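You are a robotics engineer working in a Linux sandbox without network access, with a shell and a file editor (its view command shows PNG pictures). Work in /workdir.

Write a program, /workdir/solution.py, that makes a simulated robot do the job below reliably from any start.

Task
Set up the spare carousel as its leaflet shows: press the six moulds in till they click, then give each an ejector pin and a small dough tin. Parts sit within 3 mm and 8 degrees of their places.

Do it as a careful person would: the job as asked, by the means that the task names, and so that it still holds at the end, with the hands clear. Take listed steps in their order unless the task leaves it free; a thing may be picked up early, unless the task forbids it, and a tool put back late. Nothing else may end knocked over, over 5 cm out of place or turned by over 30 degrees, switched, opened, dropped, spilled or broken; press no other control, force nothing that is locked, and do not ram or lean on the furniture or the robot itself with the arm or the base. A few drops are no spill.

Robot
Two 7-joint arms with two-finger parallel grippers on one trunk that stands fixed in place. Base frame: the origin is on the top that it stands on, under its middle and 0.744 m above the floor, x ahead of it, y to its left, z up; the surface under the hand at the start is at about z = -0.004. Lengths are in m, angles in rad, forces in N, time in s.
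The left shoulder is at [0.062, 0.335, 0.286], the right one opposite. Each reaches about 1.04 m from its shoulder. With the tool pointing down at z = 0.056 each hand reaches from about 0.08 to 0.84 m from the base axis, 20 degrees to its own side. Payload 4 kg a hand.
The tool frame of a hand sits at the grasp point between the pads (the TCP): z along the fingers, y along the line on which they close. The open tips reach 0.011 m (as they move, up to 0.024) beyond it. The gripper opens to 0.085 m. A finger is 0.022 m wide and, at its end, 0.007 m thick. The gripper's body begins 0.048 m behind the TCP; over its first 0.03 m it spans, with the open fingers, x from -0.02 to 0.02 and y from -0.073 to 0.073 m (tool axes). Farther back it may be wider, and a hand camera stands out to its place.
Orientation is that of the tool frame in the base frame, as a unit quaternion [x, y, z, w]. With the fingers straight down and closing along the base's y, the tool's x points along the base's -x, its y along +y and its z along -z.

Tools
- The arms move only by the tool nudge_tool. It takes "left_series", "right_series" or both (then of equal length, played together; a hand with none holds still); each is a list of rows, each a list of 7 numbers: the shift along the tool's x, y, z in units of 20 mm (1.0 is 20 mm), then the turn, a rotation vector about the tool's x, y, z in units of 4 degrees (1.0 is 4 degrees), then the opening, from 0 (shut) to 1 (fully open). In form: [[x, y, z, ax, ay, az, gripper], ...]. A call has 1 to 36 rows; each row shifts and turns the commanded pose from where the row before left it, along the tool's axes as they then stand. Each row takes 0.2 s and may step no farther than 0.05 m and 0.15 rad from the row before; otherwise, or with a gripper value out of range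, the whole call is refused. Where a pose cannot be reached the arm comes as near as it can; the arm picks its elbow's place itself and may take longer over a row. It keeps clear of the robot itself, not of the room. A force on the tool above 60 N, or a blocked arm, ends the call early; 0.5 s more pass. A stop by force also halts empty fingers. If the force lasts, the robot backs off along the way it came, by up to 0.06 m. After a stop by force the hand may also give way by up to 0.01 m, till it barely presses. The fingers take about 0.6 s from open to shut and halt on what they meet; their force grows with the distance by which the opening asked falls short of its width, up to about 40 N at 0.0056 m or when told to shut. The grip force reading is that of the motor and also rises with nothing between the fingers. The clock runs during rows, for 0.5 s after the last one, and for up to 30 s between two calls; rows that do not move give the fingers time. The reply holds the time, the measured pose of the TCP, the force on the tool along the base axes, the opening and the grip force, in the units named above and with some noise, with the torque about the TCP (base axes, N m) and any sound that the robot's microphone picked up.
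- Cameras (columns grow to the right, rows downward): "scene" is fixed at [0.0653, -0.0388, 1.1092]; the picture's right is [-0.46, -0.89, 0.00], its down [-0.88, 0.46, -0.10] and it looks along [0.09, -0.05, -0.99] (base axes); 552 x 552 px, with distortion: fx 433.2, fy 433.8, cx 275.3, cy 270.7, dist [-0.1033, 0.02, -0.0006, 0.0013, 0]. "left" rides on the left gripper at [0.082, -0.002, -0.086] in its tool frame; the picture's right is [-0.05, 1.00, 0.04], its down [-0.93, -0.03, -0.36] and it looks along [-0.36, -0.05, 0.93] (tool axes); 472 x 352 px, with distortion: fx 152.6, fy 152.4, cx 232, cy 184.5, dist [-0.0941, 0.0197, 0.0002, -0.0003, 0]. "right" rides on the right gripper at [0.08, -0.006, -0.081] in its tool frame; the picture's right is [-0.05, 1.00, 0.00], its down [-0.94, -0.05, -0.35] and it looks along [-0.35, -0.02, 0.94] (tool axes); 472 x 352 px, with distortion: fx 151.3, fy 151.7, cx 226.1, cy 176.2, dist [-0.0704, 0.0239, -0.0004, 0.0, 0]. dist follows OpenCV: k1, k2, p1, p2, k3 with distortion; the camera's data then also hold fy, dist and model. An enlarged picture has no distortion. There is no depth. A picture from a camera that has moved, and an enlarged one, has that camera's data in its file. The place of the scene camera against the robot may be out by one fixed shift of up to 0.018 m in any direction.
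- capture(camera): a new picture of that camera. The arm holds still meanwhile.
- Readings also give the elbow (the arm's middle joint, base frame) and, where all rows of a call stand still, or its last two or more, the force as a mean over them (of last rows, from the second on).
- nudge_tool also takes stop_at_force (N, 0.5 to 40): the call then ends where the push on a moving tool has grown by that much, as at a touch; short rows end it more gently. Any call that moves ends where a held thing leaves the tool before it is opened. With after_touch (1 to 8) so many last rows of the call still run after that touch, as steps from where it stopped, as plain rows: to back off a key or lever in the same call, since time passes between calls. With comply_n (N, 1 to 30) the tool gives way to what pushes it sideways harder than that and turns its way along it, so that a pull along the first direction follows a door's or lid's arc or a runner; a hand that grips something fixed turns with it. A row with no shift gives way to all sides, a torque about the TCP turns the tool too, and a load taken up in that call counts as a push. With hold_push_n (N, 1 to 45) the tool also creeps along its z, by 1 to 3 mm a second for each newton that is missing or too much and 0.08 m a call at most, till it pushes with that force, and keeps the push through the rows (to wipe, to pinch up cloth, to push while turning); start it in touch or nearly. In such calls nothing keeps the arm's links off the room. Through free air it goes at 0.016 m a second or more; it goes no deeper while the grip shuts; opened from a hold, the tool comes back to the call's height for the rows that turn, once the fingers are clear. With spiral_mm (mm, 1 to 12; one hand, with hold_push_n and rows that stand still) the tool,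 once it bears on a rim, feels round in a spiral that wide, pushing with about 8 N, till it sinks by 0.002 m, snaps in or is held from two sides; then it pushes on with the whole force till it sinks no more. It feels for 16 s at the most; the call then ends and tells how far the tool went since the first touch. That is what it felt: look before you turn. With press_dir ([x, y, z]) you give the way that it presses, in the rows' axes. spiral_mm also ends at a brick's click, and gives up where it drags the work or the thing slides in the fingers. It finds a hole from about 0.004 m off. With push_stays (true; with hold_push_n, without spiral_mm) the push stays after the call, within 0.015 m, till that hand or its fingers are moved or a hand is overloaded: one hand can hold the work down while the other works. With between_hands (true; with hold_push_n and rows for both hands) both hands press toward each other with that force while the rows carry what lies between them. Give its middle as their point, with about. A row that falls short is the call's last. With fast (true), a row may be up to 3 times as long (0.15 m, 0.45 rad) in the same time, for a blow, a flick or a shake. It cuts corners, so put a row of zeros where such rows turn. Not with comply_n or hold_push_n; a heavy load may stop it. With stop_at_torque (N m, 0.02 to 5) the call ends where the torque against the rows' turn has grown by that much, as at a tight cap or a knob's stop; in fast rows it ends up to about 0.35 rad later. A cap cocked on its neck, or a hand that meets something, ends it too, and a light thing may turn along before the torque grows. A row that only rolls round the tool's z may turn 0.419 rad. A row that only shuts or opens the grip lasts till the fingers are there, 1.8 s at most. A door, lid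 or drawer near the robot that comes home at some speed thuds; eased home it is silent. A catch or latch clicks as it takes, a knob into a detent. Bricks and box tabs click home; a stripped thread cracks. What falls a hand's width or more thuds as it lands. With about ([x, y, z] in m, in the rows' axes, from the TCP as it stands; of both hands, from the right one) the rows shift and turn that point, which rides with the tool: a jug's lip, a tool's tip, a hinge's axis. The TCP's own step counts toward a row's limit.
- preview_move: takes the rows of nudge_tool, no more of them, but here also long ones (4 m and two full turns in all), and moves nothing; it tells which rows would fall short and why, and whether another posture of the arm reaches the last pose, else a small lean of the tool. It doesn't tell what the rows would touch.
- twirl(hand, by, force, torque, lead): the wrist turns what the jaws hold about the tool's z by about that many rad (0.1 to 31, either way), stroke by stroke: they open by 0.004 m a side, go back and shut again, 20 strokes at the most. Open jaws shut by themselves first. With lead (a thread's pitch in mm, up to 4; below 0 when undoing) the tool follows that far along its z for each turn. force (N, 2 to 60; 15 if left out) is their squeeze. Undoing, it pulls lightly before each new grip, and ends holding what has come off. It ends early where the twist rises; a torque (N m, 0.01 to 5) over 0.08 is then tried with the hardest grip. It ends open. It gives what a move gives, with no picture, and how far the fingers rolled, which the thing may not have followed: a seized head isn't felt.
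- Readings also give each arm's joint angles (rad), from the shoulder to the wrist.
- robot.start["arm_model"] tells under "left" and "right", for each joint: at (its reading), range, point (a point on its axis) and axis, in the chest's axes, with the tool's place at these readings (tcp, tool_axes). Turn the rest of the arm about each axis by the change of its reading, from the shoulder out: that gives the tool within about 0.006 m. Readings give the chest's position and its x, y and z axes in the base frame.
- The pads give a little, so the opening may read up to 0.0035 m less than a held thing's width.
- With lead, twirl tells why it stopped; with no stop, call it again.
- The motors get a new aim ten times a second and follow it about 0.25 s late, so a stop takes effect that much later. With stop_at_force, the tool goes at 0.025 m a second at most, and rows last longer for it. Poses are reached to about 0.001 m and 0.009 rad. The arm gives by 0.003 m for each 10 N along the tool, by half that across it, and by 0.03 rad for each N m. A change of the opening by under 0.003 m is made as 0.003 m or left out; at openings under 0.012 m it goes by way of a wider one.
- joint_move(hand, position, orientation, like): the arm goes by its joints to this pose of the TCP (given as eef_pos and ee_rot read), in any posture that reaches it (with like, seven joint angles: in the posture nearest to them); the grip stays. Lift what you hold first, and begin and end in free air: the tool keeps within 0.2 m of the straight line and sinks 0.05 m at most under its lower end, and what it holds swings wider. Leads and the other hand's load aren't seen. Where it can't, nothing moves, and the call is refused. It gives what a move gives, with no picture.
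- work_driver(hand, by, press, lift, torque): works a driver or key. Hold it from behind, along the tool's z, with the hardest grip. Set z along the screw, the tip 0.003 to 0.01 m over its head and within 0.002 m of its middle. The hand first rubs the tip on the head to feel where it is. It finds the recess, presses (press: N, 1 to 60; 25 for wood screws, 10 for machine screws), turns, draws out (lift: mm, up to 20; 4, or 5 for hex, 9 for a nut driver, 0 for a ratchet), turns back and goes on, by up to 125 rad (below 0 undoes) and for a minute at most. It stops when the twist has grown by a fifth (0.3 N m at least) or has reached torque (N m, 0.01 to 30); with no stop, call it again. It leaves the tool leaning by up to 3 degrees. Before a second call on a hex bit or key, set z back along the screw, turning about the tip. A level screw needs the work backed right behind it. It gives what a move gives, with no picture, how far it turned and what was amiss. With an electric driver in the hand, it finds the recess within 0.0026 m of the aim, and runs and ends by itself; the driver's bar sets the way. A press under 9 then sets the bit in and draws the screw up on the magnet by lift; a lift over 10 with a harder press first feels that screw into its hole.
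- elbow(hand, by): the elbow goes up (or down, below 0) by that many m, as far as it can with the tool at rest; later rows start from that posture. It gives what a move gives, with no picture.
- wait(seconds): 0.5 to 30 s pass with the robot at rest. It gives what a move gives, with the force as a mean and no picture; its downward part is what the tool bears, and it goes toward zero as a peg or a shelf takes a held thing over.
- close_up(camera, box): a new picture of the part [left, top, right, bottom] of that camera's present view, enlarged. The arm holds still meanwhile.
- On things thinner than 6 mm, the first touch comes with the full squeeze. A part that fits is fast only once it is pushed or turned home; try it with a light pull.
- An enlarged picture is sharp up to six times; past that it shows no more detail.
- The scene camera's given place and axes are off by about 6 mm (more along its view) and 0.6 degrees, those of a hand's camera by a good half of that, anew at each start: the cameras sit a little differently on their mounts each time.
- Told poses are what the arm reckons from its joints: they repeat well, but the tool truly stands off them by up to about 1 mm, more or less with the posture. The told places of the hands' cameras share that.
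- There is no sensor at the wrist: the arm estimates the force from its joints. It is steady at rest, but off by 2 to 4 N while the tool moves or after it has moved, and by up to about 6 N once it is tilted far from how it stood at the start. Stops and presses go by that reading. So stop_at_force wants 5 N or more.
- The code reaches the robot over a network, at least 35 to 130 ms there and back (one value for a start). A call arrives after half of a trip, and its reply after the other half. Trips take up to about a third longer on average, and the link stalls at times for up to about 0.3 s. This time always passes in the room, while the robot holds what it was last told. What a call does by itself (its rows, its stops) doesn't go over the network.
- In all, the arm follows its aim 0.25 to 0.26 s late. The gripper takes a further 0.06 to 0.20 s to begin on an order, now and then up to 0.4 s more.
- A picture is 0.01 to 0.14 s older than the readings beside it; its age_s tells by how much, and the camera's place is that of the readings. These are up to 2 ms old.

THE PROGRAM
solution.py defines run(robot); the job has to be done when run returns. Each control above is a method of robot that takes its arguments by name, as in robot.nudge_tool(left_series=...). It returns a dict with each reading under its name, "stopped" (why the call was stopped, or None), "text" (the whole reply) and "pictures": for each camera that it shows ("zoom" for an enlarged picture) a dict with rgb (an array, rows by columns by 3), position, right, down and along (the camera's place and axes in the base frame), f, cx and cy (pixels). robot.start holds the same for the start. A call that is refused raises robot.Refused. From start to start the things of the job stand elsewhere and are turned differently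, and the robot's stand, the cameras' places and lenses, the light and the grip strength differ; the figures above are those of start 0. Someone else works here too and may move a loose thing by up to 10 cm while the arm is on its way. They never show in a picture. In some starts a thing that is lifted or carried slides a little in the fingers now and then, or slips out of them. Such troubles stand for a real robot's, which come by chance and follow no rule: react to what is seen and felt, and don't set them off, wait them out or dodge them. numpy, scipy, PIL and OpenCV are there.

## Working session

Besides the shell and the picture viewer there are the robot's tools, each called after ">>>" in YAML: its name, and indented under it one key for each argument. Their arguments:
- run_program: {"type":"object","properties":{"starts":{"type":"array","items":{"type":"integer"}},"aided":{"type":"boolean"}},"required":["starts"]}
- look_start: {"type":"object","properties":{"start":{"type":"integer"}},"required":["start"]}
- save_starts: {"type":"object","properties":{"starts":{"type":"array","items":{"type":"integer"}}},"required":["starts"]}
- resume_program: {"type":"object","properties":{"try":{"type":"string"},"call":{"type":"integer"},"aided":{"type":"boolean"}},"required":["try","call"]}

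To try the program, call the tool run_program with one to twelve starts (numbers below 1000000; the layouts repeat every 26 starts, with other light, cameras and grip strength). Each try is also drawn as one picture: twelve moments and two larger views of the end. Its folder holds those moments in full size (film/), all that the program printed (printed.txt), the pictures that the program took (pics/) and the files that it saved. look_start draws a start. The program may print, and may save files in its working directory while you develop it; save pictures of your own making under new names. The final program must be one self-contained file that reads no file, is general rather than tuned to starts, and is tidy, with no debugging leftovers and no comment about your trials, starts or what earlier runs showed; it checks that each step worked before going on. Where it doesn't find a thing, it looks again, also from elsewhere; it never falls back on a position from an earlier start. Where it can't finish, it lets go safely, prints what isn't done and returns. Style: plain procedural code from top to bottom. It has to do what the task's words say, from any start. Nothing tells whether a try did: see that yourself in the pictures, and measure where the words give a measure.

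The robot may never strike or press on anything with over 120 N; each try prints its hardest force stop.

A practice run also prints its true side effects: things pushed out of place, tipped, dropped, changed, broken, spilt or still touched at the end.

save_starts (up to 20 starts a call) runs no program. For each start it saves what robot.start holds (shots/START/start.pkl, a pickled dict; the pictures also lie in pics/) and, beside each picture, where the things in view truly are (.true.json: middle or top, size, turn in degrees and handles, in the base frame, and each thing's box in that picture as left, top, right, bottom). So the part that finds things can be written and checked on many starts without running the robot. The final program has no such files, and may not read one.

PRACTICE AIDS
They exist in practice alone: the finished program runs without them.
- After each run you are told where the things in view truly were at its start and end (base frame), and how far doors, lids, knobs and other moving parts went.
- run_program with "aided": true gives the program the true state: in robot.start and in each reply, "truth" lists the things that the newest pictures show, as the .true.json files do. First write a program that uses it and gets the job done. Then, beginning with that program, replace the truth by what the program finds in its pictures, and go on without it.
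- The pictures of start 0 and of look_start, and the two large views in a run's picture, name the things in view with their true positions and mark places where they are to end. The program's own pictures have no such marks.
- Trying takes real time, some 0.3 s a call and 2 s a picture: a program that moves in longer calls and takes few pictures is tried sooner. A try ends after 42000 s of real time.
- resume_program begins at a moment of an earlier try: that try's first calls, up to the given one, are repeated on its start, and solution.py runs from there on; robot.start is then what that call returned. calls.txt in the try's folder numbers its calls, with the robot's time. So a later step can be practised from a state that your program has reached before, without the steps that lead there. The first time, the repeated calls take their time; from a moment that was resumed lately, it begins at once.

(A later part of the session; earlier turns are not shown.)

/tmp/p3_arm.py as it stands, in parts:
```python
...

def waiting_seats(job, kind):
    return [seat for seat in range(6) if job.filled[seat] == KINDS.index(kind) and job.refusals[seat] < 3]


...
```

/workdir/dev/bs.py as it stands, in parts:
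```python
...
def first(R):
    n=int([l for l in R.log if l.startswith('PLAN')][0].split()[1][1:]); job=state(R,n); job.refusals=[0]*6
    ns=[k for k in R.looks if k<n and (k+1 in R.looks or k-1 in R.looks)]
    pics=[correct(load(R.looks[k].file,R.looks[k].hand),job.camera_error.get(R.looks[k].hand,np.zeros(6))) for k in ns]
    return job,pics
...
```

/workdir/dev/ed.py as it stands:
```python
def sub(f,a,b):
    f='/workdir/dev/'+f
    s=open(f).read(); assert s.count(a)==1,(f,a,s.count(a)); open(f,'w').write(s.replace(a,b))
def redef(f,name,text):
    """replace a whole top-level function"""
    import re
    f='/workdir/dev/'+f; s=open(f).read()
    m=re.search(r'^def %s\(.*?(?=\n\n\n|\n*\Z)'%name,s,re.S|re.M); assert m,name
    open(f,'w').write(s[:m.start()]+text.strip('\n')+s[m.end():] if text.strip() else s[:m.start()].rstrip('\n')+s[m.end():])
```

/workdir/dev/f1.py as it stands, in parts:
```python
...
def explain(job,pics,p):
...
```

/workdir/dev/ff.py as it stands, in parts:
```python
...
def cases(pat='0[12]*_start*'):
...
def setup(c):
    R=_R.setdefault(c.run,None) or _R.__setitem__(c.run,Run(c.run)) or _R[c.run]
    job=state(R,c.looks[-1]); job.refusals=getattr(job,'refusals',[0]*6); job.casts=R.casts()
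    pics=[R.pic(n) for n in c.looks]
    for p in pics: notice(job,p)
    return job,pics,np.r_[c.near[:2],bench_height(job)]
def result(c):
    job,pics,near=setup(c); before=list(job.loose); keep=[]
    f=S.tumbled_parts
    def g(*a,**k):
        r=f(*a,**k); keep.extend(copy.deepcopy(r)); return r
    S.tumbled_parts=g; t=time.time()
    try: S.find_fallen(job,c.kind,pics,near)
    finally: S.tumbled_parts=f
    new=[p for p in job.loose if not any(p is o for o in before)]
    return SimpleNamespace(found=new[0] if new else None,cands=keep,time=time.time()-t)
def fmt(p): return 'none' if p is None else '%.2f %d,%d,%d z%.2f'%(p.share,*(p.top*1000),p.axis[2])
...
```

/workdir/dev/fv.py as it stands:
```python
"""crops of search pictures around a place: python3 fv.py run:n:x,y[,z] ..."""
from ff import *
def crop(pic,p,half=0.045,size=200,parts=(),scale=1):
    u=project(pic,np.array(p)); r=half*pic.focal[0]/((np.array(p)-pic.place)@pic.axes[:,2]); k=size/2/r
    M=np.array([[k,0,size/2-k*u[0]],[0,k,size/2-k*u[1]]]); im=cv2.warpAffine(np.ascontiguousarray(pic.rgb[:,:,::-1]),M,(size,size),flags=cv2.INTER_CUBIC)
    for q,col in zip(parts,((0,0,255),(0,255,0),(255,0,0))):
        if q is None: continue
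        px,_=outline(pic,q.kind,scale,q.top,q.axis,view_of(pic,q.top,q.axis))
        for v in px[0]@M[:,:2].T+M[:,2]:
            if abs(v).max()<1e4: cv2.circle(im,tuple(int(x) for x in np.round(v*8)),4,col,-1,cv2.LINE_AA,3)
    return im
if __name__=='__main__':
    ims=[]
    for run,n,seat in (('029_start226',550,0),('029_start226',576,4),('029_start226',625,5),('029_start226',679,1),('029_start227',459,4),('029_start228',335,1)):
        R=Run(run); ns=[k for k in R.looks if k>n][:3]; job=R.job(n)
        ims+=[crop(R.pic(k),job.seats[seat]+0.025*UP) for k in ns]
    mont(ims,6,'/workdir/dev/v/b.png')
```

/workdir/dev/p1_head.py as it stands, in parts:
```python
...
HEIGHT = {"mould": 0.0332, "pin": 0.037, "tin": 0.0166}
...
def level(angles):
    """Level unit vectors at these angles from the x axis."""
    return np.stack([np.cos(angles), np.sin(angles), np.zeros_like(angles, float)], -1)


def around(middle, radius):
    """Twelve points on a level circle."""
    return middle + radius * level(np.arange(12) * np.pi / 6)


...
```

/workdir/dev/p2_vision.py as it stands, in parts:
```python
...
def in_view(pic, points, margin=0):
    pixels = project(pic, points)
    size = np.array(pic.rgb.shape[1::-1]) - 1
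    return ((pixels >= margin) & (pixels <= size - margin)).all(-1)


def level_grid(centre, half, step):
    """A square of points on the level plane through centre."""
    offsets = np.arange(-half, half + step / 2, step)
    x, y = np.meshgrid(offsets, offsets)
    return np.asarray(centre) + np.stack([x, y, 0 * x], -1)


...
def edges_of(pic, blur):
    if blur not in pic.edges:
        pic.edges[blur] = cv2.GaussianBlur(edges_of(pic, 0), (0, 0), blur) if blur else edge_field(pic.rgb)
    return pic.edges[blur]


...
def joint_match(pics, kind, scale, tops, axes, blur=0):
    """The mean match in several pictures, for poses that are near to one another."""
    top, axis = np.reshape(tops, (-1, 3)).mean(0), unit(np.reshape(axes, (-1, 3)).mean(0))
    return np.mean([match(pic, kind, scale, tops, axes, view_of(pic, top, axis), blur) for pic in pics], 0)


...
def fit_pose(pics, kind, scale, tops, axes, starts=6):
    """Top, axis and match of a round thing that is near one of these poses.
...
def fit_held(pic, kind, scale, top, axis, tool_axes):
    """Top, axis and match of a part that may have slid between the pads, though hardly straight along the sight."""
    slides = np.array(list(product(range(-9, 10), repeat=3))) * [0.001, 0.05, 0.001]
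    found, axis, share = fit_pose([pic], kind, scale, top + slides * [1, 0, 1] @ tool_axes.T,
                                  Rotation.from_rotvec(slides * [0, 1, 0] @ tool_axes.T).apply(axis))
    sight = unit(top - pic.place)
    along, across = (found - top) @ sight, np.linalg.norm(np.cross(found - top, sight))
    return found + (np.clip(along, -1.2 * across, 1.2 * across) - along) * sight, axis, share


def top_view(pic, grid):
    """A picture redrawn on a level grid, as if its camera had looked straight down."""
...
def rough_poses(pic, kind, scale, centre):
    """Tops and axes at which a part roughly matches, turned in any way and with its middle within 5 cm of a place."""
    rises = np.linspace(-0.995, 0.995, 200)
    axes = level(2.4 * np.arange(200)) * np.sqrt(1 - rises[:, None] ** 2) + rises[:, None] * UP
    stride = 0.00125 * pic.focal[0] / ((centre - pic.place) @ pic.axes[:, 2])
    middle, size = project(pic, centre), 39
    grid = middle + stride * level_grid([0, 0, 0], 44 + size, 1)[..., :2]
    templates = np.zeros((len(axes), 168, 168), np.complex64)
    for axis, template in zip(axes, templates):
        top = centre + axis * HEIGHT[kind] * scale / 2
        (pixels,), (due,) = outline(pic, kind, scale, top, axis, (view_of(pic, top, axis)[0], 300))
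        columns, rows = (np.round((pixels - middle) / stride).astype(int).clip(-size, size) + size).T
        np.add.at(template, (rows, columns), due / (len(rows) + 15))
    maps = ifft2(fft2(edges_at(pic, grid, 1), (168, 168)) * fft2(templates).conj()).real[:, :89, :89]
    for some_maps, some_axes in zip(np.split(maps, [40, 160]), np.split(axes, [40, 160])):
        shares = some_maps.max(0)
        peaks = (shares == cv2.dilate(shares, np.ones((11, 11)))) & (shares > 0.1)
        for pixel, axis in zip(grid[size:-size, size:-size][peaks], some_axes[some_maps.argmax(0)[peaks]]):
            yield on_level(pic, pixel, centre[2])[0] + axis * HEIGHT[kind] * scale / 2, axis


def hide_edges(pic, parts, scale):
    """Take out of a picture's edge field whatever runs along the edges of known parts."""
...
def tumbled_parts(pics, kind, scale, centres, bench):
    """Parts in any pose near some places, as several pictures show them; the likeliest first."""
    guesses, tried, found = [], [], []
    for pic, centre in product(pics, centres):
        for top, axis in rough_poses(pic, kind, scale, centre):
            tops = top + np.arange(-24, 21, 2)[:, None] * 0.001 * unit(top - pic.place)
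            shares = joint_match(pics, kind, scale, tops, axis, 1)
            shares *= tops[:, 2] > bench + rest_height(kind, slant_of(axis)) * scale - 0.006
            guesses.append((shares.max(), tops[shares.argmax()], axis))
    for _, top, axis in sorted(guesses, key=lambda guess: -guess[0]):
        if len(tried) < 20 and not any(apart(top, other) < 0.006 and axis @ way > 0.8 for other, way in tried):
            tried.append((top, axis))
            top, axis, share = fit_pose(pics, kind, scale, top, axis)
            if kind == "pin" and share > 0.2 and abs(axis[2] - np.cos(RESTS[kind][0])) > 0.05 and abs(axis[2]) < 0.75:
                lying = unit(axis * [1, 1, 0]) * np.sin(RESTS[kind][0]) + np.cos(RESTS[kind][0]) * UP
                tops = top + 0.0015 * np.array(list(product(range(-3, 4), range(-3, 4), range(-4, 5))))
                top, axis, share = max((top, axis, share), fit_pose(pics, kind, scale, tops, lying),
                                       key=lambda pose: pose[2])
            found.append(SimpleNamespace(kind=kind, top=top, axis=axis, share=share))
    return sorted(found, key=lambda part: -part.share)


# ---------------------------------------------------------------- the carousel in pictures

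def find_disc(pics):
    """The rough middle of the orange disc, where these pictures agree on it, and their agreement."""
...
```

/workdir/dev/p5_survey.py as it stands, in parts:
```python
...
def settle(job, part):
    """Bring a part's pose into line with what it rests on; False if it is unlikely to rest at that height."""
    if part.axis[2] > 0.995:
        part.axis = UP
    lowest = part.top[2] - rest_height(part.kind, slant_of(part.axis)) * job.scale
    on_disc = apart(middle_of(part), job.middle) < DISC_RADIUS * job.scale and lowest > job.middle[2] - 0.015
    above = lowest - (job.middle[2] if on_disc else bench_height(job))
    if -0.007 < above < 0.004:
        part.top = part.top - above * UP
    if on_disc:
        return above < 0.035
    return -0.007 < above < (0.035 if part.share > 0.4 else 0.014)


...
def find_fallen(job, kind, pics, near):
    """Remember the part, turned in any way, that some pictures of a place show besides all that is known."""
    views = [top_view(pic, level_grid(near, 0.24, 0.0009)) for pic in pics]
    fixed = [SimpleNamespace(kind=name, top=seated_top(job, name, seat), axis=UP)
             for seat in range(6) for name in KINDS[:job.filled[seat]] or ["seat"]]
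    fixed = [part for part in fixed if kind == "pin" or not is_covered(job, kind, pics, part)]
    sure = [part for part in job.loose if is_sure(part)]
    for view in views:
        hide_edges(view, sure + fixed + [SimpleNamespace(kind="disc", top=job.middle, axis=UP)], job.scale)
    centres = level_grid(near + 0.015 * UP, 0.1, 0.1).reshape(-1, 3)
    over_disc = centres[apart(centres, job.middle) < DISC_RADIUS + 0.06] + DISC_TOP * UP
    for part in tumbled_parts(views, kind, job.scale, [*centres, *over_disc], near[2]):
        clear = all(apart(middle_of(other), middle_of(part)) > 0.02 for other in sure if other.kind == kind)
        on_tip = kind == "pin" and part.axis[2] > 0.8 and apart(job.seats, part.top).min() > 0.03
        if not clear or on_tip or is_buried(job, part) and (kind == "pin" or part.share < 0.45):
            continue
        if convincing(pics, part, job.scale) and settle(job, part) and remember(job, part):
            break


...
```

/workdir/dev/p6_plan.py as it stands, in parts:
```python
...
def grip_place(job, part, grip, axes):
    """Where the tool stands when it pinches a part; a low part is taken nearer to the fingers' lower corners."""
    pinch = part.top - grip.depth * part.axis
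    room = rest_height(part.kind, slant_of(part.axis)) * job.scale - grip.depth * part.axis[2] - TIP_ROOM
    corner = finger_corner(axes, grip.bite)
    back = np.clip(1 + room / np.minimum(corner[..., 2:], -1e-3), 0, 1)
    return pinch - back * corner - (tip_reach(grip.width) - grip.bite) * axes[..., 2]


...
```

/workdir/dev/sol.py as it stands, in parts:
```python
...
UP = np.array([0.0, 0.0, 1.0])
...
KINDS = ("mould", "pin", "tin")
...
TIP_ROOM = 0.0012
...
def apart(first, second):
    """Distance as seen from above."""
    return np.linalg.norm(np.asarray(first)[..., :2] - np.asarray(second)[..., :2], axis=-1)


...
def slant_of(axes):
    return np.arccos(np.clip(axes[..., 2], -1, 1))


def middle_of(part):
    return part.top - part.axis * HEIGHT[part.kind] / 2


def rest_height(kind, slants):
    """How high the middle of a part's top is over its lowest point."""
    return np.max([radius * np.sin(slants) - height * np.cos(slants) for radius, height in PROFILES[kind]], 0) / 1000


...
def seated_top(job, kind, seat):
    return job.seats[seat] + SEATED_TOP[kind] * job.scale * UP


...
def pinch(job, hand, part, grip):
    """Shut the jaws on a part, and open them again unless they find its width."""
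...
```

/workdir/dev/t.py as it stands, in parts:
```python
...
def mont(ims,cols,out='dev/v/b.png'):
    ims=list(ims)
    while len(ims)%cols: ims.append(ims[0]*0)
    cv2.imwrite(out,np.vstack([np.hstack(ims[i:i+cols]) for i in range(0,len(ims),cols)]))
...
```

View /workdir/dev/v/b.png

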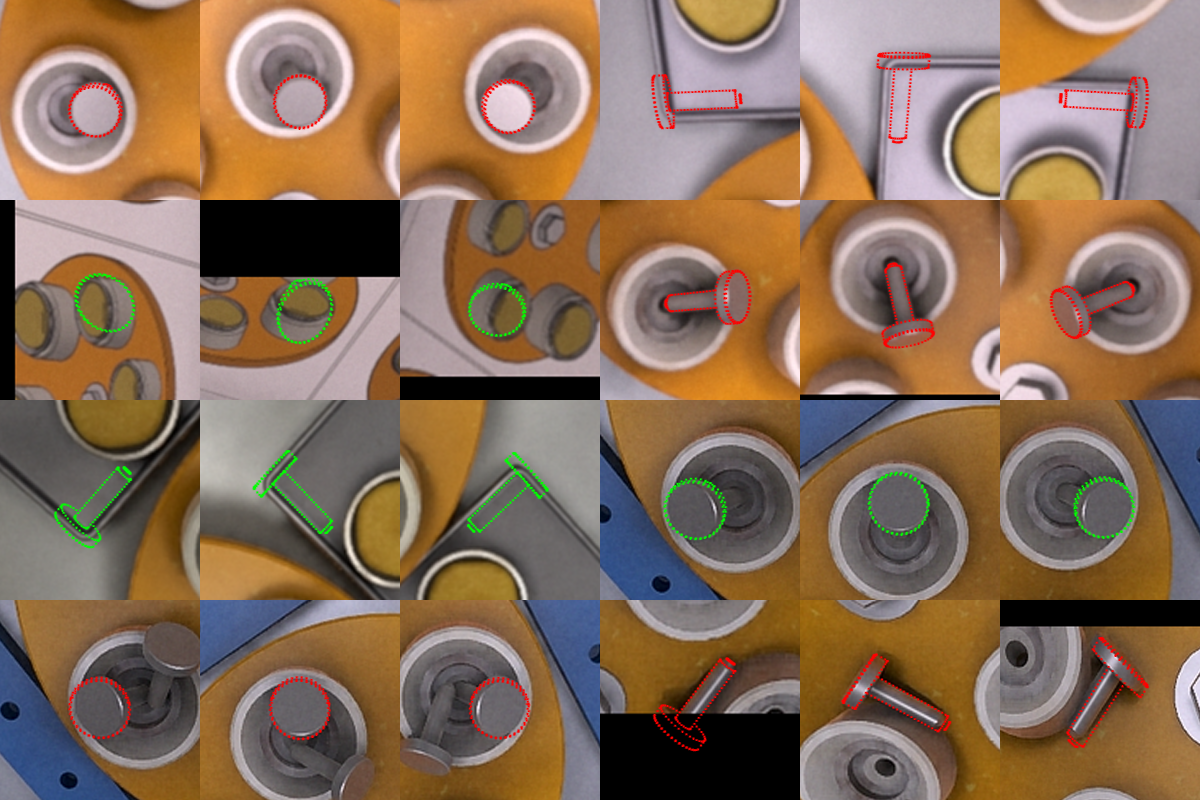

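```bash
cd /workdir/dev && cat > f2.py <<'EOF'
from f1 import *
ims=[]
for run,n in (('029_start226',550),('029_start226',576),('029_start226',625),('029_start226',679),('029_start227',459),('029_start228',335),('029_start228',379),('029_start228',492)):
    R=Run(run); L=R.looks[n]; c=SimpleNamespace(run=run,n=n,kind=L.kind,near=R.job(n).seats[L.seat],looks=[k for k in R.looks if k>n][:3])
    job,pics,near=setup(c); kind='pin'; near=near*[1,1,0]+(job.middle[2]+0.02)*UP
    if n==492: near[:2]=0.29,-0.07
    views = [top_view(pic, level_grid(near, 0.12, float(sys.argv[1]))) for pic in pics]
    fixed = [SimpleNamespace(kind=name, top=seated_top(job, name, seat), axis=UP) for seat in range(6) for name in KINDS[:job.filled[seat]] or ["seat"]]
    for view in views: hide_edges(view, fixed + [SimpleNamespace(kind="disc", top=job.middle, axis=UP)], job.scale)
    r=tumbled_parts(views, kind, job.scale, [near], job.middle[2]-0.003); seen=[]; print(run,n)
    for p in r:
        if len(seen)<2 and all(apart(middle_of(p),middle_of(o))>0.005 for o in seen): seen.append(p); print('   ',explain(job,pics,p),'raw %.2f'%joint_match(pics,kind,job.scale,p.top,p.axis)[0])
    ims+=[crop(pic,middle_of(r[0]),parts=[r[0]],scale=job.scale) for pic in pics[1:]]
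    v=views[1]; e=edges_of(v,0); v.rgb=np.uint8(np.clip(np.linalg.norm(e,axis=-1),0,1)*255)[...,None].repeat(3,-1); ims.append(crop(v,middle_of(r[0])))
mont(ims,6,'/workdir/dev/v/b.png')
EOF
export OMP_NUM_THREADS=1 OPENBLAS_NUM_THREADS=1; python3 f2.py 0.0009
```

```text
029_start226 550
    0.61 457,-163,24 z1.00 g[1. 1. 1.] w[0.56 0.62 0.54] low -2/-46 conv 1 set 1 bur 0 raw 0.61
    0.38 389,-179,68 z1.00 g[1. 1. 1.] w[0.66 0.52 0.58] low 41/-2 conv 1 set 1 bur 0 raw 0.64
029_start226 576
    0.26 254,-330,-9 z-0.19 g[1. 1. 1.] w[-0.01  0.03  0.02] low -11/-55 conv 0 set 0 bur 0 raw 0.21
    0.25 250,-335,-8 z0.15 g[1.  0.4 0.7] w[-0.05 -0.08 -0.  ] low -11/-55 conv 0 set 0 bur 0 raw 0.20
029_start226 625
    0.35 435,-307,-7 z-0.27 g[1. 1. 1.] w[0.06 0.03 0.08] low -9/-53 conv 0 set 0 bur 0 raw 0.26
    0.33 428,-308,-8 z-0.27 g[1. 1. 1.] w[0.27 0.2  0.2 ] low -10/-54 conv 1 set 0 bur 0 raw 0.26
029_start226 679
    0.36 314,-145,66 z0.71 g[1. 1. 1.] w[0.46 0.36 0.43] low 49/6 conv 1 set 1 bur 0 raw 0.49
    0.30 390,-179,68 z1.00 g[1.  0.9 0.9] w[0.41 0.22 0.19] low 42/-2 conv 1 set 1 bur 0 raw 0.36
029_start227 459
    0.26 445,-759,-12 z-0.05 g[1. 1. 1.] w[0.17 0.17 0.17] low -18/-62 conv 0 set 0 bur 0 raw 0.24
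    0.25 407,-751,11 z0.06 g[1. 1. 1.] w[0.14 0.22 0.13] low 5/-39 conv 0 set 1 bur 0 raw 0.23
029_start228 335
    0.24 354,47,79 z1.00 g[1. 1. 1.] w[0.26 0.41 0.38] low 44/-5 conv 1 set 1 bur 0 raw 0.39
    0.20 382,119,26 z0.18 g[0. 0. 0.] w[ 0.03  0.05 -0.03] low 19/-31 conv 0 set 0 bur 0 raw 0.19
029_start228 379
    0.32 352,6,81 z0.64 g[1. 1. 1.] w[0.44 0.38 0.33] low 58/9 conv 1 set 1 bur 0 raw 0.44
    0.25 354,47,80 z0.99 g[1. 1. 1.] w[0.29 0.46 0.34] low 45/-4 conv 1 set 1 bur 0 raw 0.41
029_start228 492
    0.26 282,-62,55 z0.22 g[0.9 1.  1. ] w[0.02 0.33 0.29] low 47/-2 conv 1 set 1 bur 0 raw 0.29
    0.16 281,-83,47 z-0.33 g[0.6 1.  1. ] w[-0.13 -0.17 -0.09] low 41/-9 conv 0 set 1 bur 0 raw 0.12
```

View /workdir/dev/v/b.png

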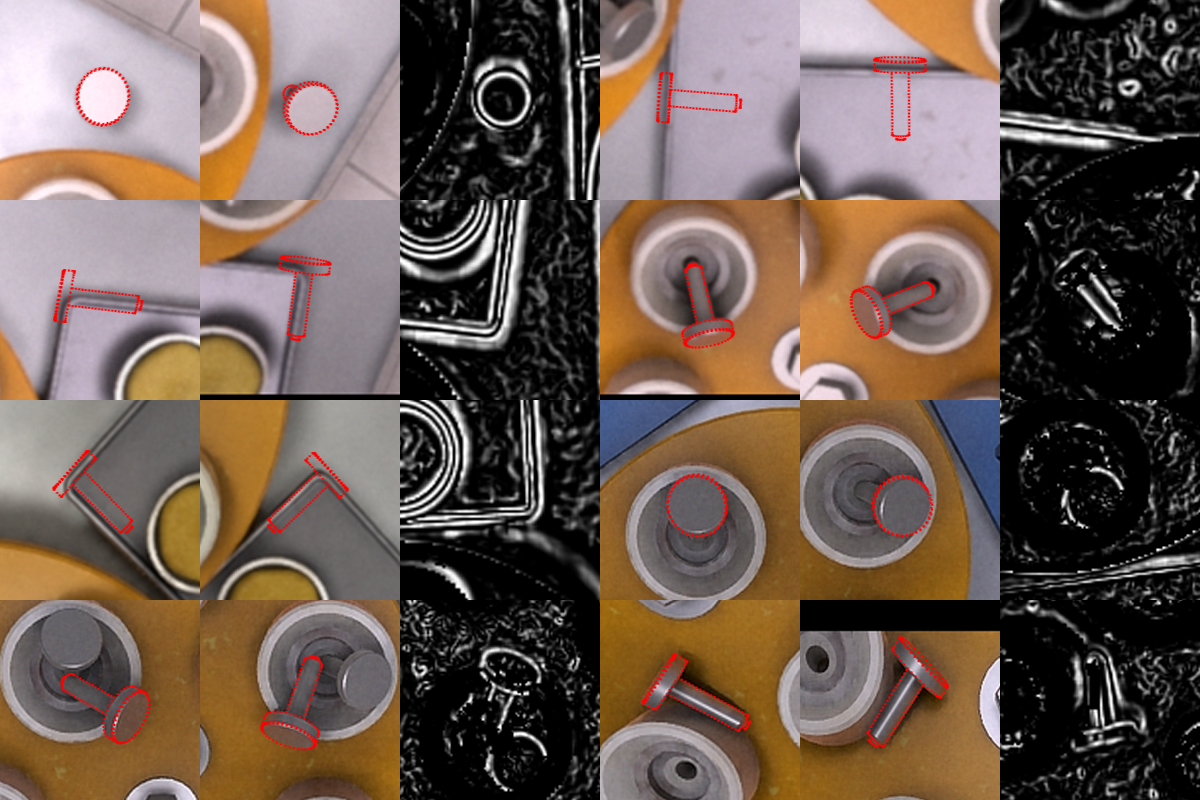

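```bash
cd /workdir/dev && sed -i 's/job.middle\[2\]-0.003); seen/job.middle[2]-0.003); r=[p for p in r if p.top[2]>job.middle[2] and apart(p.top,job.middle)<0.125]; seen/' f2.py; export OMP_NUM_THREADS=1 OPENBLAS_NUM_THREADS=1; python3 f2.py 0.0009;  python3 f2.py 0.0006; cat ff0.txt ff1.txt | wc -l
```

```text
029_start226 550
    0.38 389,-179,68 z1.00 g[1. 1. 1.] w[0.66 0.52 0.58] low 41/-2 conv 1 set 1 bur 0 raw 0.64
    0.34 389,-179,68 z0.94 g[1. 1. 1.] w[0.63 0.45 0.64] low 43/-1 conv 1 set 1 bur 0 raw 0.61
029_start226 576
    0.11 288,-322,107 z0.94 g[1. 1. 1.] w[-0.03  0.    0.04] low 82/39 conv 0 set 0 bur 0 raw 0.07
    0.08 345,-327,37 z-0.05 g[0.  0.  0.4] w[ 0.    0.03 -0.  ] low 36/-7 conv 0 set 1 bur 0 raw 0.13
029_start226 625
    0.19 386,-236,61 z0.15 g[1. 1. 1.] w[0.38 0.3  0.18] low 59/16 conv 0 set 1 bur 0 raw 0.32
    0.16 390,-261,51 z-0.09 g[0.9 0.9 0.9] w[-0.09 -0.09 -0.12] low 50/6 conv 0 set 1 bur 0 raw 0.12
029_start226 679
    0.36 314,-145,66 z0.71 g[1. 1. 1.] w[0.46 0.36 0.43] low 49/6 conv 1 set 1 bur 0 raw 0.49
    0.30 390,-179,68 z1.00 g[1.  0.9 0.9] w[0.41 0.22 0.19] low 42/-2 conv 1 set 1 bur 0 raw 0.36
029_start227 459
    0.19 386,-695,56 z-0.11 g[0.9 0.9 0.9] w[-0.08 -0.15 -0.16] low 51/6 conv 0 set 1 bur 0 raw 0.13
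    0.18 385,-697,58 z-0.08 g[0.9 0.9 0.9] w[-0.08 -0.07 -0.11] low 53/9 conv 0 set 1 bur 0 raw 0.12
029_start228 335
    0.24 354,47,79 z1.00 g[1. 1. 1.] w[0.26 0.41 0.38] low 44/-5 conv 1 set 1 bur 0 raw 0.39
029_start228 379
    0.32 352,6,81 z0.64 g[1. 1. 1.] w[0.44 0.38 0.33] low 58/9 conv 1 set 1 bur 0 raw 0.44
    0.25 354,47,80 z0.99 g[1. 1. 1.] w[0.29 0.46 0.34] low 45/-4 conv 1 set 1 bur 0 raw 0.41
029_start228 492
    0.26 282,-62,55 z0.22 g[0.9 1.  1. ] w[0.02 0.33 0.29] low 47/-2 conv 1 set 1 bur 0 raw 0.29
    0.16 281,-83,47 z-0.33 g[0.6 1.  1. ] w[-0.13 -0.17 -0.09] low 41/-9 conv 0 set 1 bur 0 raw 0.12
029_start226 550
    0.38 389,-179,68 z0.98 g[1. 1. 1.] w[0.65 0.49 0.65] low 42/-2 conv 1 set 1 bur 0 raw 0.64
    0.23 391,-177,62 z-0.90 g[1.  0.9 1. ] w[0.29 0.23 0.25] low 68/24 conv 0 set 1 bur 0 raw 0.33
029_start226 576
    0.16 312,-301,66 z0.55 g[1. 1. 1.] w[0.25 0.23 0.37] low 54/11 conv 0 set 1 bur 0 raw 0.33
    0.12 313,-302,74 z0.93 g[1. 1. 1.] w[ 0.16  0.16 -0.02] low 49/6 conv 0 set 1 bur 0 raw 0.16
029_start226 625
    0.19 387,-236,61 z0.14 g[1. 1. 1.] w[0.37 0.32 0.19] low 59/15 conv 0 set 1 bur 0 raw 0.33
    0.15 389,-260,49 z-0.04 g[0.7 0.9 0.7] w[-0.1  -0.1  -0.12] low 48/4 conv 0 set 1 bur 0 raw 0.15
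029_start226 679
    0.42 314,-145,67 z0.70 g[1. 1. 1.] w[0.46 0.37 0.44] low 50/6 conv 1 set 1 bur 0 raw 0.50
    0.30 389,-179,68 z0.93 g[1. 1. 1.] w[0.52 0.39 0.37] low 43/-1 conv 1 set 1 bur 0 raw 0.47
029_start227 459
    0.17 386,-695,55 z-0.09 g[0.7 0.9 0.9] w[-0.1  -0.17 -0.14] low 50/6 conv 0 set 1 bur 0 raw 0.13
    0.16 384,-695,55 z0.05 g[1.  1.  0.9] w[-0.09 -0.1  -0.09] low 49/5 conv 0 set 1 bur 0 raw 0.12
029_start228 335
    0.26 354,47,81 z1.00 g[1. 1. 1.] w[0.3  0.39 0.32] low 46/-4 conv 1 set 1 bur 0 raw 0.39
029_start228 379
    0.36 352,6,81 z0.62 g[1. 1. 1.] w[0.43 0.39 0.32] low 59/10 conv 1 set 1 bur 0 raw 0.44
    0.25 354,47,82 z0.98 g[1. 1. 1.] w[0.25 0.4  0.27] low 47/-2 conv 1 set 1 bur 0 raw 0.37
029_start228 492
    0.30 286,-64,63 z0.24 g[0.9 1.  1. ] w[0.03 0.31 0.29] low 55/6 conv 1 set 1 bur 0 raw 0.29
    0.18 281,-81,45 z-0.31 g[0.6 1.  1. ] w[-0.13 -0.17 -0.06] low 39/-11 conv 0 set 1 bur 0 raw 0.14
55
```

View /workdir/dev/v/b.png

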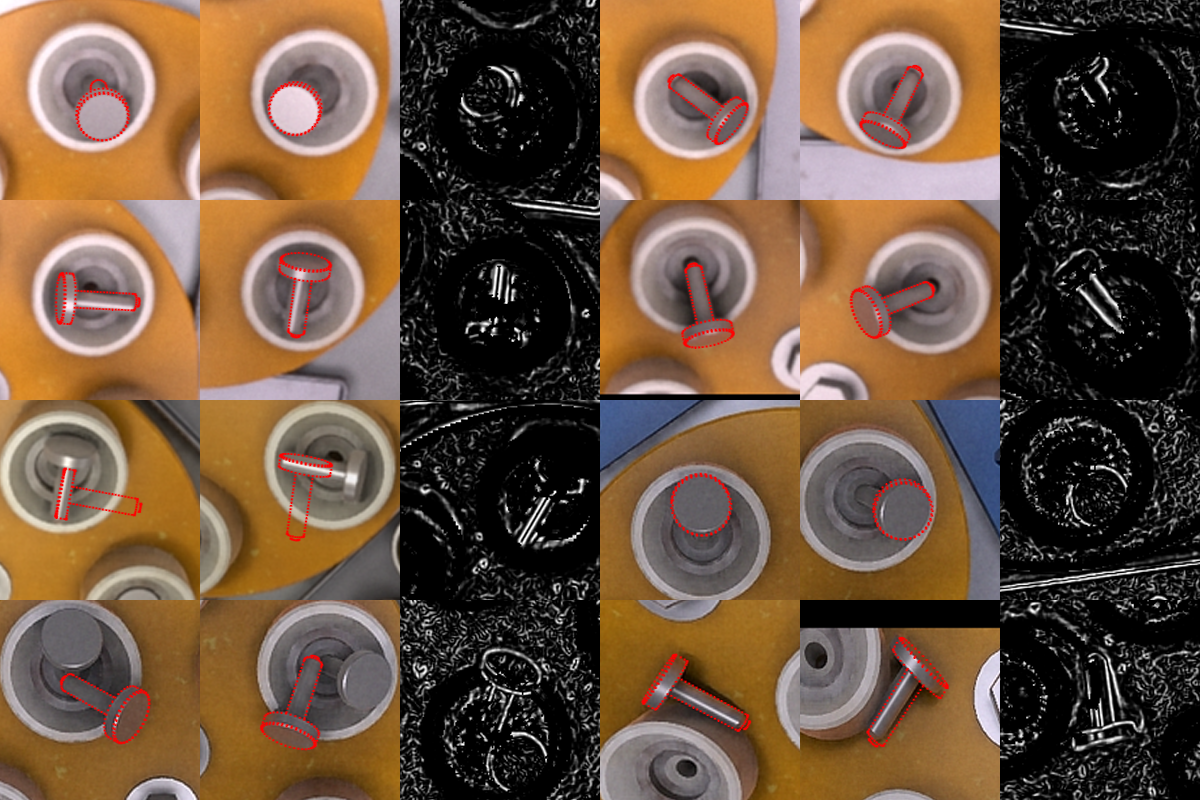

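```bash
cd /workdir/dev && python3 - <<'EOF'
from ed import *
sub('p2_vision.py','''    rises = np.linspace(-0.995, 0.995, 200)
    axes = level(2.4 * np.arange(200)) * np.sqrt(1 - rises[:, None] ** 2) + rises[:, None] * UP
    stride =''','''    axes = all_ways(200)
    stride =''')
sub('p1_head.py','''def around(''','''def all_ways(count):
    """Unit vectors spread evenly over all directions, from down to up."""
    rises = np.linspace(-0.995, 0.995, count)[:, None]
    return level(2.4 * np.arange(count)) * np.sqrt(1 - rises ** 2) + rises * UP


def around(''')
sub('p2_vision.py','''

# ---------------------------------------------------------------- the carousel in pictures''','''

def askew_pin(pics, scale, rim):
    """The likeliest pose of a pin that leans or lies in the mould with this rim."""
    middles = rim + 0.0025 * np.array(list(product(range(-4, 5), range(-4, 5), range(-3, 3))))
    guesses, found = [], []
    for axis in all_ways(300):
        tops = middles + axis * HEIGHT["pin"] * scale / 2
        shares = joint_match(pics, "pin", scale, tops, axis, 1) * (apart(tops, rim) > 0.006)
        guesses.append((shares.max(), tops[shares.argmax()], axis))
    for _, top, axis in sorted(guesses, key=lambda guess: guess[0])[-8:]:
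        top, axis, share = fit_pose(pics, "pin", scale, top, axis)
        found.append(SimpleNamespace(kind="pin", top=top, axis=axis, share=share * (apart(top, rim) > 0.005)))
    return max(found, key=lambda part: part.share)


# ---------------------------------------------------------------- the carousel in pictures''')
EOF
cat > f3.py <<'EOF'
from f1 import *
ims=[]; neg=[]
C=[c for c in cases() if c.kind=='pin']
R=Run('029_start226'); C.append(SimpleNamespace(run='029_start226',n=576,kind='pin',near=R.job(576).seats[4],looks=[579,581,583]))
t=time.time(); k=0
for c in C:
    R=Run(c.run) if c.run!=R.name else R; job=R.job(c.looks[-1])
    seats=[s for s in range(6) if job.filled[s] and apart(job.seats[s],c.near)<0.12]
    if not seats: continue
    pics=[R.pic(n) for n in c.looks]
    for s in seats:
        rim=seated_top(job,'mould',s); ps=[p for p in pics if in_view(p,around(rim,0.025)).all()]
        if len(ps)<2: continue
        p=askew_pin(ps,job.scale,rim); k+=1
        if p.share>0.22:
            print(c.run,c.n,s,job.filled[s],'off %.0f h %.0f'%(apart(p.top,rim)*1000,(p.top-rim)[2]*1000),explain(job,ps,p).split(' set')[0],flush=True); ims.append(crop(ps[1],rim,0.035,130,[p],job.scale))
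        else: neg.append(p.share)
print(k,time.time()-t,np.round(np.sort(neg)[-20:],2))
mont(ims,10,'/workdir/dev/v/b.png')
EOF
export OMP_NUM_THREADS=1 OPENBLAS_NUM_THREADS=1; python3 f3.py > f3.txt; cat f3.txt | cut -c10- | head -70
```

```text
Still running in the background as job /tmp/bash_jobs.1000/f6878f7dc6cd (pid 10950).
```

View /workdir/dev/v/b.png

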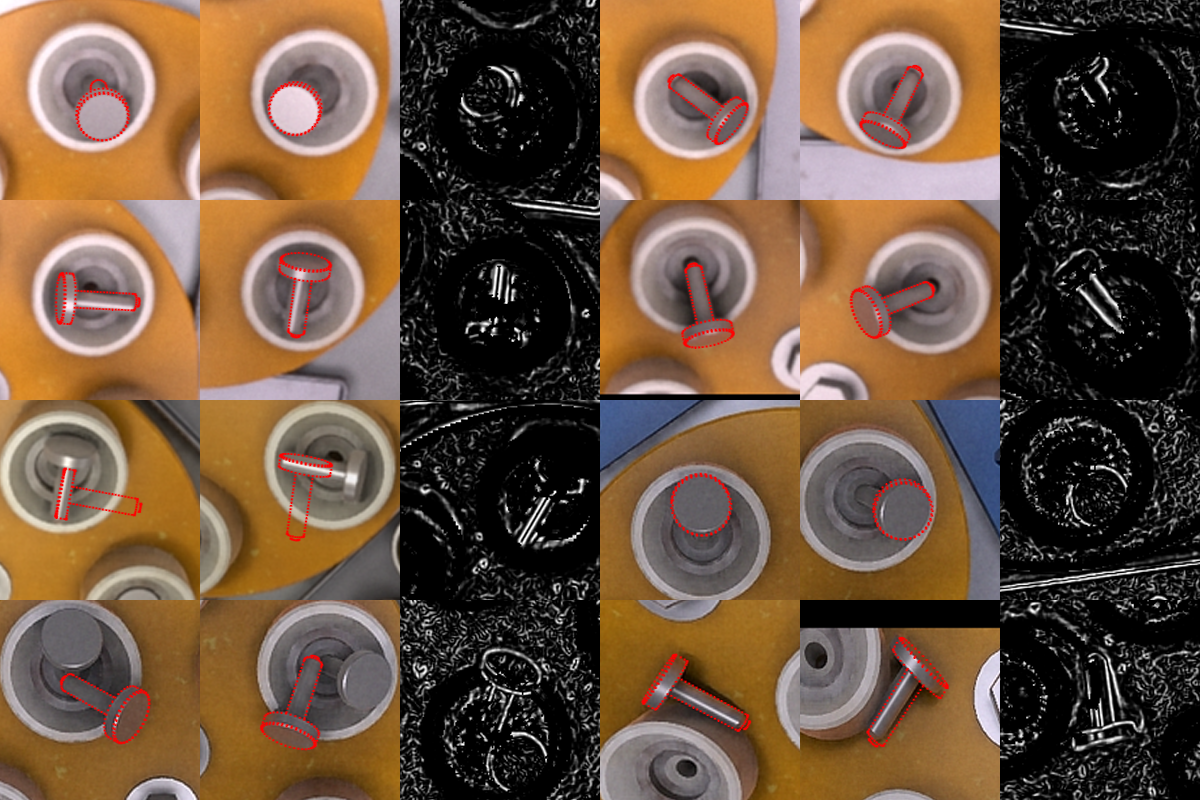

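```bash
cd /workdir/dev && cat f3.txt | cut -c5- | sed 's/ g\[.*w\[/ w[/; s/low [^ ]*//' | head -30; cat ff0.txt ff1.txt | wc -l
```

```text
start17 466 2 1 off 27 h -10 0.24 297,-34,50 z-0.04 w[ 0.06  0.01 -0.13]  conv 0
start19 688 4 2 off 26 h -10 0.24 417,-709,53 z-0.11 w[ 0.01 -0.06 -0.08]  conv 0
start19 742 2 1 off 25 h -10 0.25 283,-585,53 z-0.25 w[-0.06  0.02 -0.04]  conv 0
start19 767 5 1 off 5 h -23 0.32 461,-657,40 z-0.78 w[0.24 0.26 0.32]  conv 1
start19 819 5 1 off 5 h -23 0.33 462,-657,40 z-0.76 w[0.31 0.26 0.3 ]  conv 1
start15 401 2 1 off 6 h -22 0.27 245,-265,46 z-0.74 w[0.19 0.19 0.19]  conv 1
start15 401 3 2 off 6 h -23 0.30 233,-359,45 z-0.80 w[0.33 0.22 0.16]  conv 1
start15 414 2 1 off 6 h -22 0.27 245,-263,46 z-0.71 w[0.16 0.25 0.17]  conv 1
start15 414 3 2 off 5 h -17 0.29 229,-360,51 z-0.79 w[0.14 0.2  0.3 ]  conv 1
start31 347 0 2 off 14 h 22 0.32 383,-90,88 z0.87 w[-0.02  0.44]  conv 1
start208 443 2 2 off 26 h -13 0.24 241,-212,52 z-0.23 w[0.02 0.08 0.07]  conv 0
start208 518 2 2 off 26 h -15 0.23 241,-212,51 z-0.23 w[0.03 0.07 0.11]  conv 0
start208 785 2 2 off 26 h -11 0.25 246,-213,55 z-0.20 w[-0.06 -0.05  0.02]  conv 0
start208 785 4 2 off 5 h -17 0.28 297,-326,49 z-0.64 w[0.13 0.21 0.23]  conv 1
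start226 550 0 1 off 10 h 9 0.66 390,-178,68 z1.00 w[0.71 0.52 0.61]  conv 1
start226 625 0 1 off 10 h 8 0.66 390,-178,67 z0.96 w[0.66 0.48 0.68]  conv 1
start226 625 4 2 off 17 h 8 0.44 311,-302,67 z0.64 w[0.43 0.37 0.4 ]  conv 1
start226 625 5 1 off 25 h -12 0.36 390,-277,47 z-0.13 w[0.34 0.35 0.19]  conv 1
start226 679 0 1 off 11 h 10 0.53 389,-179,69 z0.94 w[0.54 0.4 ]  conv 1
start226 679 1 1 off 25 h 8 0.50 314,-145,67 z0.70 w[0.46 0.37 0.44]  conv 1
start226 686 0 1 off 11 h 10 0.52 389,-179,69 z0.94 w[0.54 0.38]  conv 1
start226 686 1 1 off 26 h 8 0.51 314,-146,66 z0.70 w[0.48 0.34 0.46]  conv 1
start226 692 0 1 off 10 h 9 0.75 390,-179,68 z0.95 w[0.8  0.65 0.75]  conv 1
start226 692 1 1 off 26 h 7 0.32 314,-145,65 z0.60 w[0.2  0.26 0.22]  conv 1
96
```

```bash
cd /workdir/dev && pkill -f f3.py; python3 - <<'EOF'
from ed import *
redef('p2_vision.py','askew_pin','''
def askew_pins(pics, scale, rim):
    """The likeliest poses of a pin that leans or lies in the mould with this rim."""
    def possible(tops):
        return (apart(tops, rim) > 0.005) & (tops[..., 2] > rim[2] - 0.005)

    middles = rim + 0.0025 * np.array(list(product(range(-4, 5), range(-4, 5), range(-4, 3))))
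    guesses = []
    for axis in all_ways(300):
        tops = middles + axis * HEIGHT["pin"] * scale / 2
        shares = joint_match(pics, "pin", scale, tops, axis, 1) * possible(tops)
        guesses.append((shares.max(), tops[shares.argmax()], axis))
    fits = [fit_pose(pics, "pin", scale, top, axis) for _, top, axis in sorted(guesses, key=lambda guess: guess[0])[-10:]]
    return [SimpleNamespace(kind="pin", top=top, axis=axis, share=share) for top, axis, share in fits if possible(top)]
''')
sub('p3_arm.py','''def waiting_seats(''','''def on_mould(job, part):
    return any(count and apart(seat, middle_of(part)) < 0.02 for seat, count in zip(job.seats, job.filled))


def waiting_seats(''')
sub('p5_survey.py','''    if -0.007 < above < 0.004:''','''    if -0.007 < above < 0.004 and not on_mould(job, part):''')
sub('p5_survey.py','''    for part in tumbled_parts(views, kind, job.scale, [*centres, *over_disc], near[2]):
''','''    parts = tumbled_parts(views, kind, job.scale, [*centres, *over_disc], near[2])
    for rim in (seated_top(job, "mould", seat) for seat in range(6) if kind == "pin"):
        if all(in_view(pic, around(rim, 0.02)).all() for pic in pics):
            parts += askew_pins(pics, job.scale, rim)
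    for part in sorted(parts, key=lambda part: -part.share):
''')
sub('p2_vision.py','''    return sorted(found, key=lambda part: -part.share)''','''    return found''')
sub('p2_vision.py','''as several pictures show them; the likeliest first.''','''as several pictures show them.''')
sub('p6_plan.py','''    room = rest_height(part.kind, slant_of(part.axis)) * job.scale - grip.depth * part.axis[2] - TIP_ROOM
''','''    lowest = part.top[2] - rest_height(part.kind, slant_of(part.axis)) * job.scale
    room = pinch[2] - TIP_ROOM - (seated_top(job, "mould", 0)[2] if on_mould(job, part) else lowest)
''')
EOF
export OMP_NUM_THREADS=1 OPENBLAS_NUM_THREADS=1; timeout 570 python3 f1.py 029_start226 576 625 029_start227 459 382 029_start226 496 029_start225 241 304
```

```text
029_start226 576 FOUND 0.46 311,-302,66 z0.60
    0.25 448,-395,-9 z-0.29 g[1. 1. 1.] w[-0.07 -0.02 -0.15] low -11/-55 conv 0 set 0 bur 0
    0.27 449,-388,-6 z0.24 g[1.  1.  0.6] w[0.   0.02 0.02] low -9/-53 conv 0 set 0 bur 0
029_start226 625 FOUND 0.66 390,-178,67 z0.96
    0.33 512,-250,36 z0.85 g[0.  0.1 0. ] w[0.31 0.23 0.27] low 14/-29 conv 0 set 0 bur 1
    0.35 512,-257,35 z0.96 g[0.9 0.  1. ] w[0.32 0.15 0.23] low 10/-34 conv 1 set 1 bur 0
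029_start227 459 FOUND none
    0.29 444,-760,-1 z-0.07 g[1. 1. 1.] w[0.25 0.23 0.21] low -8/-52 conv 1 set 0 bur 0
    0.20 411,-750,4 z-0.08 g[0.3 0.3 0. ] w[-0.15 -0.14  0.07] low -2/-46 conv 0 set 1 bur 0
029_start227 382 FOUND 0.26 191,-736,5 z-0.07
    0.26 191,-736,1 z-0.07 g[1. 1. 1.] w[0.28 0.16 0.17] low -4/-48 conv 1 set 1 bur 0
    0.23 309,-743,3 z-0.13 g[1. 1. 1.] w[-0.05 -0.03 -0.04] low -2/-46 conv 0 set 1 bur 0
029_start226 496 FOUND none
    0.24 476,-377,4 z0.37 g[1. 1. 1.] w[-0.03  0.01 -0.07] low -21/-64 conv 0 set 0 bur 0
    0.20 446,-365,-3 z-0.30 g[1.  0.9 1. ] w[-0.02  0.   -0.07] low -20/-63 conv 0 set 0 bur 0
029_start225 241 FOUND none
    0.39 261,-254,9 z-1.00 g[0.7 1.  0. ] w[0.32 0.59 0.08] low 18/-26 conv 1 set 0 bur 0
    0.21 480,-176,53 z-0.37 g[0.6 1.  1. ] w[-0.06 -0.06 -0.11] low 38/-6 conv 0 set 0 bur 0
029_start225 304 FOUND none
    0.40 261,-253,10 z-1.00 g[0.9 1.  0. ] w[0.35 0.61 0.09] low 19/-25 conv 1 set 0 bur 0
    0.15 489,-183,38 z0.26 g[1. 1. 1.] w[-0.02  0.08  0.13] low 14/-30 conv 0 set 0 bur 0
```

View /workdir/dev/v/b.png

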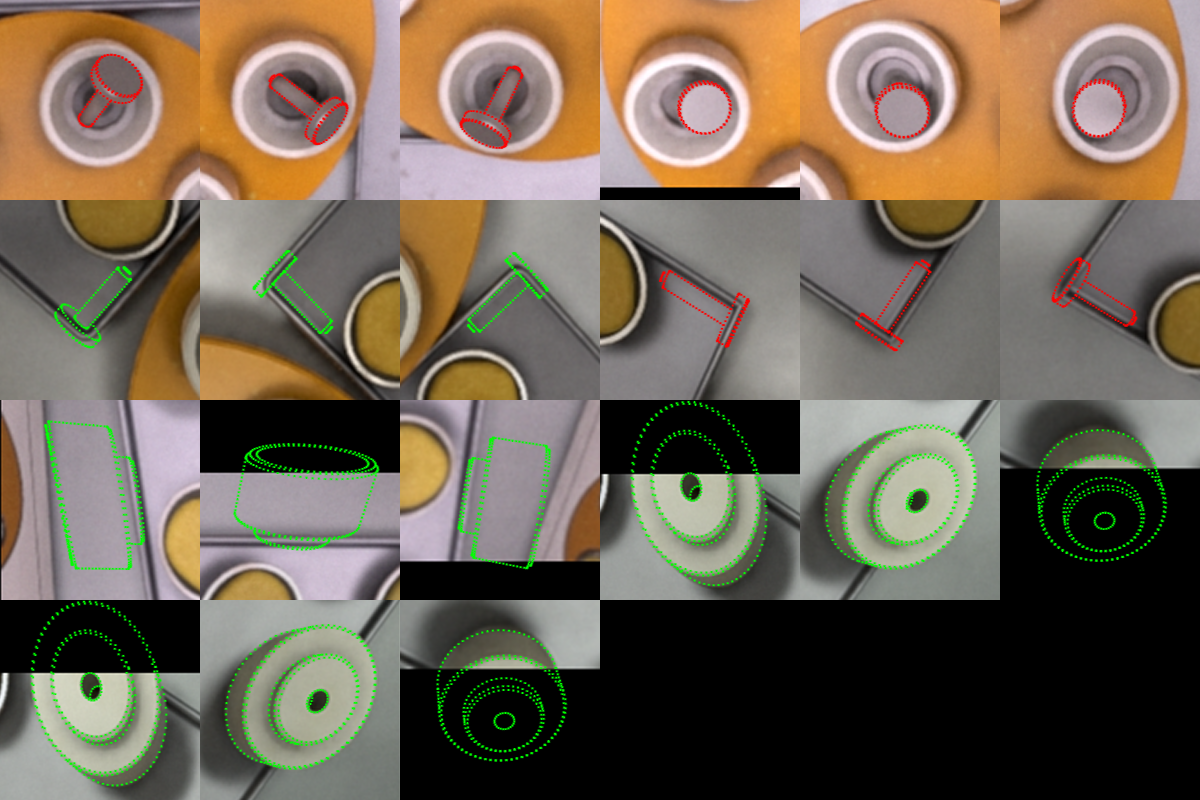

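```bash
cd /workdir/dev && sed -i 's/cands=keep,/cands=sorted(keep,key=lambda p:-p.share),/' ff.py && export OMP_NUM_THREADS=1 OPENBLAS_NUM_THREADS=1; timeout 570 python3 f1.py 029_start227 382 029_start226 496; grep -A3 "TUMBLED.*0.43 \[ 309" ../runs/029_start226/printed.txt | cut -c1-200;  grep -A2 "TUMBLED.*0.38 \[ 277" ../runs/029_start227/printed.txt | cut -c1-250; cat ff0.txt ff1.txt | wc -l
```

```text
029_start227 382 FOUND 0.26 191,-736,5 z-0.07
    0.26 191,-736,1 z-0.07 g[1. 1. 1.] w[0.28 0.16 0.17] low -4/-48 conv 1 set 1 bur 0
    0.24 365,-747,-1 z-0.07 g[1. 1. 1.] w[0.12 0.15 0.09] low -8/-52 conv 0 set 0 bur 0
029_start226 496 FOUND none
    0.25 477,-391,-5 z0.31 g[1. 1. 1.] w[-0.12 -0.02 -0.1 ] low -30/-73 conv 0 set 0 bur 0
    0.24 476,-377,4 z0.37 g[1. 1. 1.] w[-0.03  0.01 -0.07] low -21/-64 conv 0 set 0 bur 0
  TUMBLED 53.0s 0.43 [ 309. -224.   63.] [-0.09  0.99  0.08] 0.43 [ 309. -224.   63.] [-0.09  0.99  0.08]
FOUND #503 mould 309,-224(0.43 ax[-0.09  0.99  0.08])
PLAN #503 mould [1, 1, 1, 1, 0, 1] right [ 0.309  -0.224   0.0637] [-0.09  0.99  0.08] seat 4 tilt 46 lean -39 cost 1.57 0.6s
   #504 1210 r nudge n2 d[0. 0. 0.] g62.9  -> [ 0.3296 -0.3097  0.2398] F[-0.5, -2.1, -1.1] op 63.2/0 q3 0.10 
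  TUMBLED 151.4s 0.38 [ 277. -706.    7.] [ 0.29 -0.92  0.27] 0.26 [ 191. -737.    2.] [ 0.06  1.   -0.07]
FOUND #389 pin 278,-42(0.38) 370,-42(0.40) 474,-518(0.83) 303,-239(0.65) 86,-479(0.42) 277,-705(0.38 ax[ 0.29 -0.92  0.27])
PLAN #389 pin [1, 1, 1, 2, 1, 2] right [ 0.474  -0.5189  0.0313]  seat 0 tilt -0 lean -0 cost 0.07 1.4s
127
```

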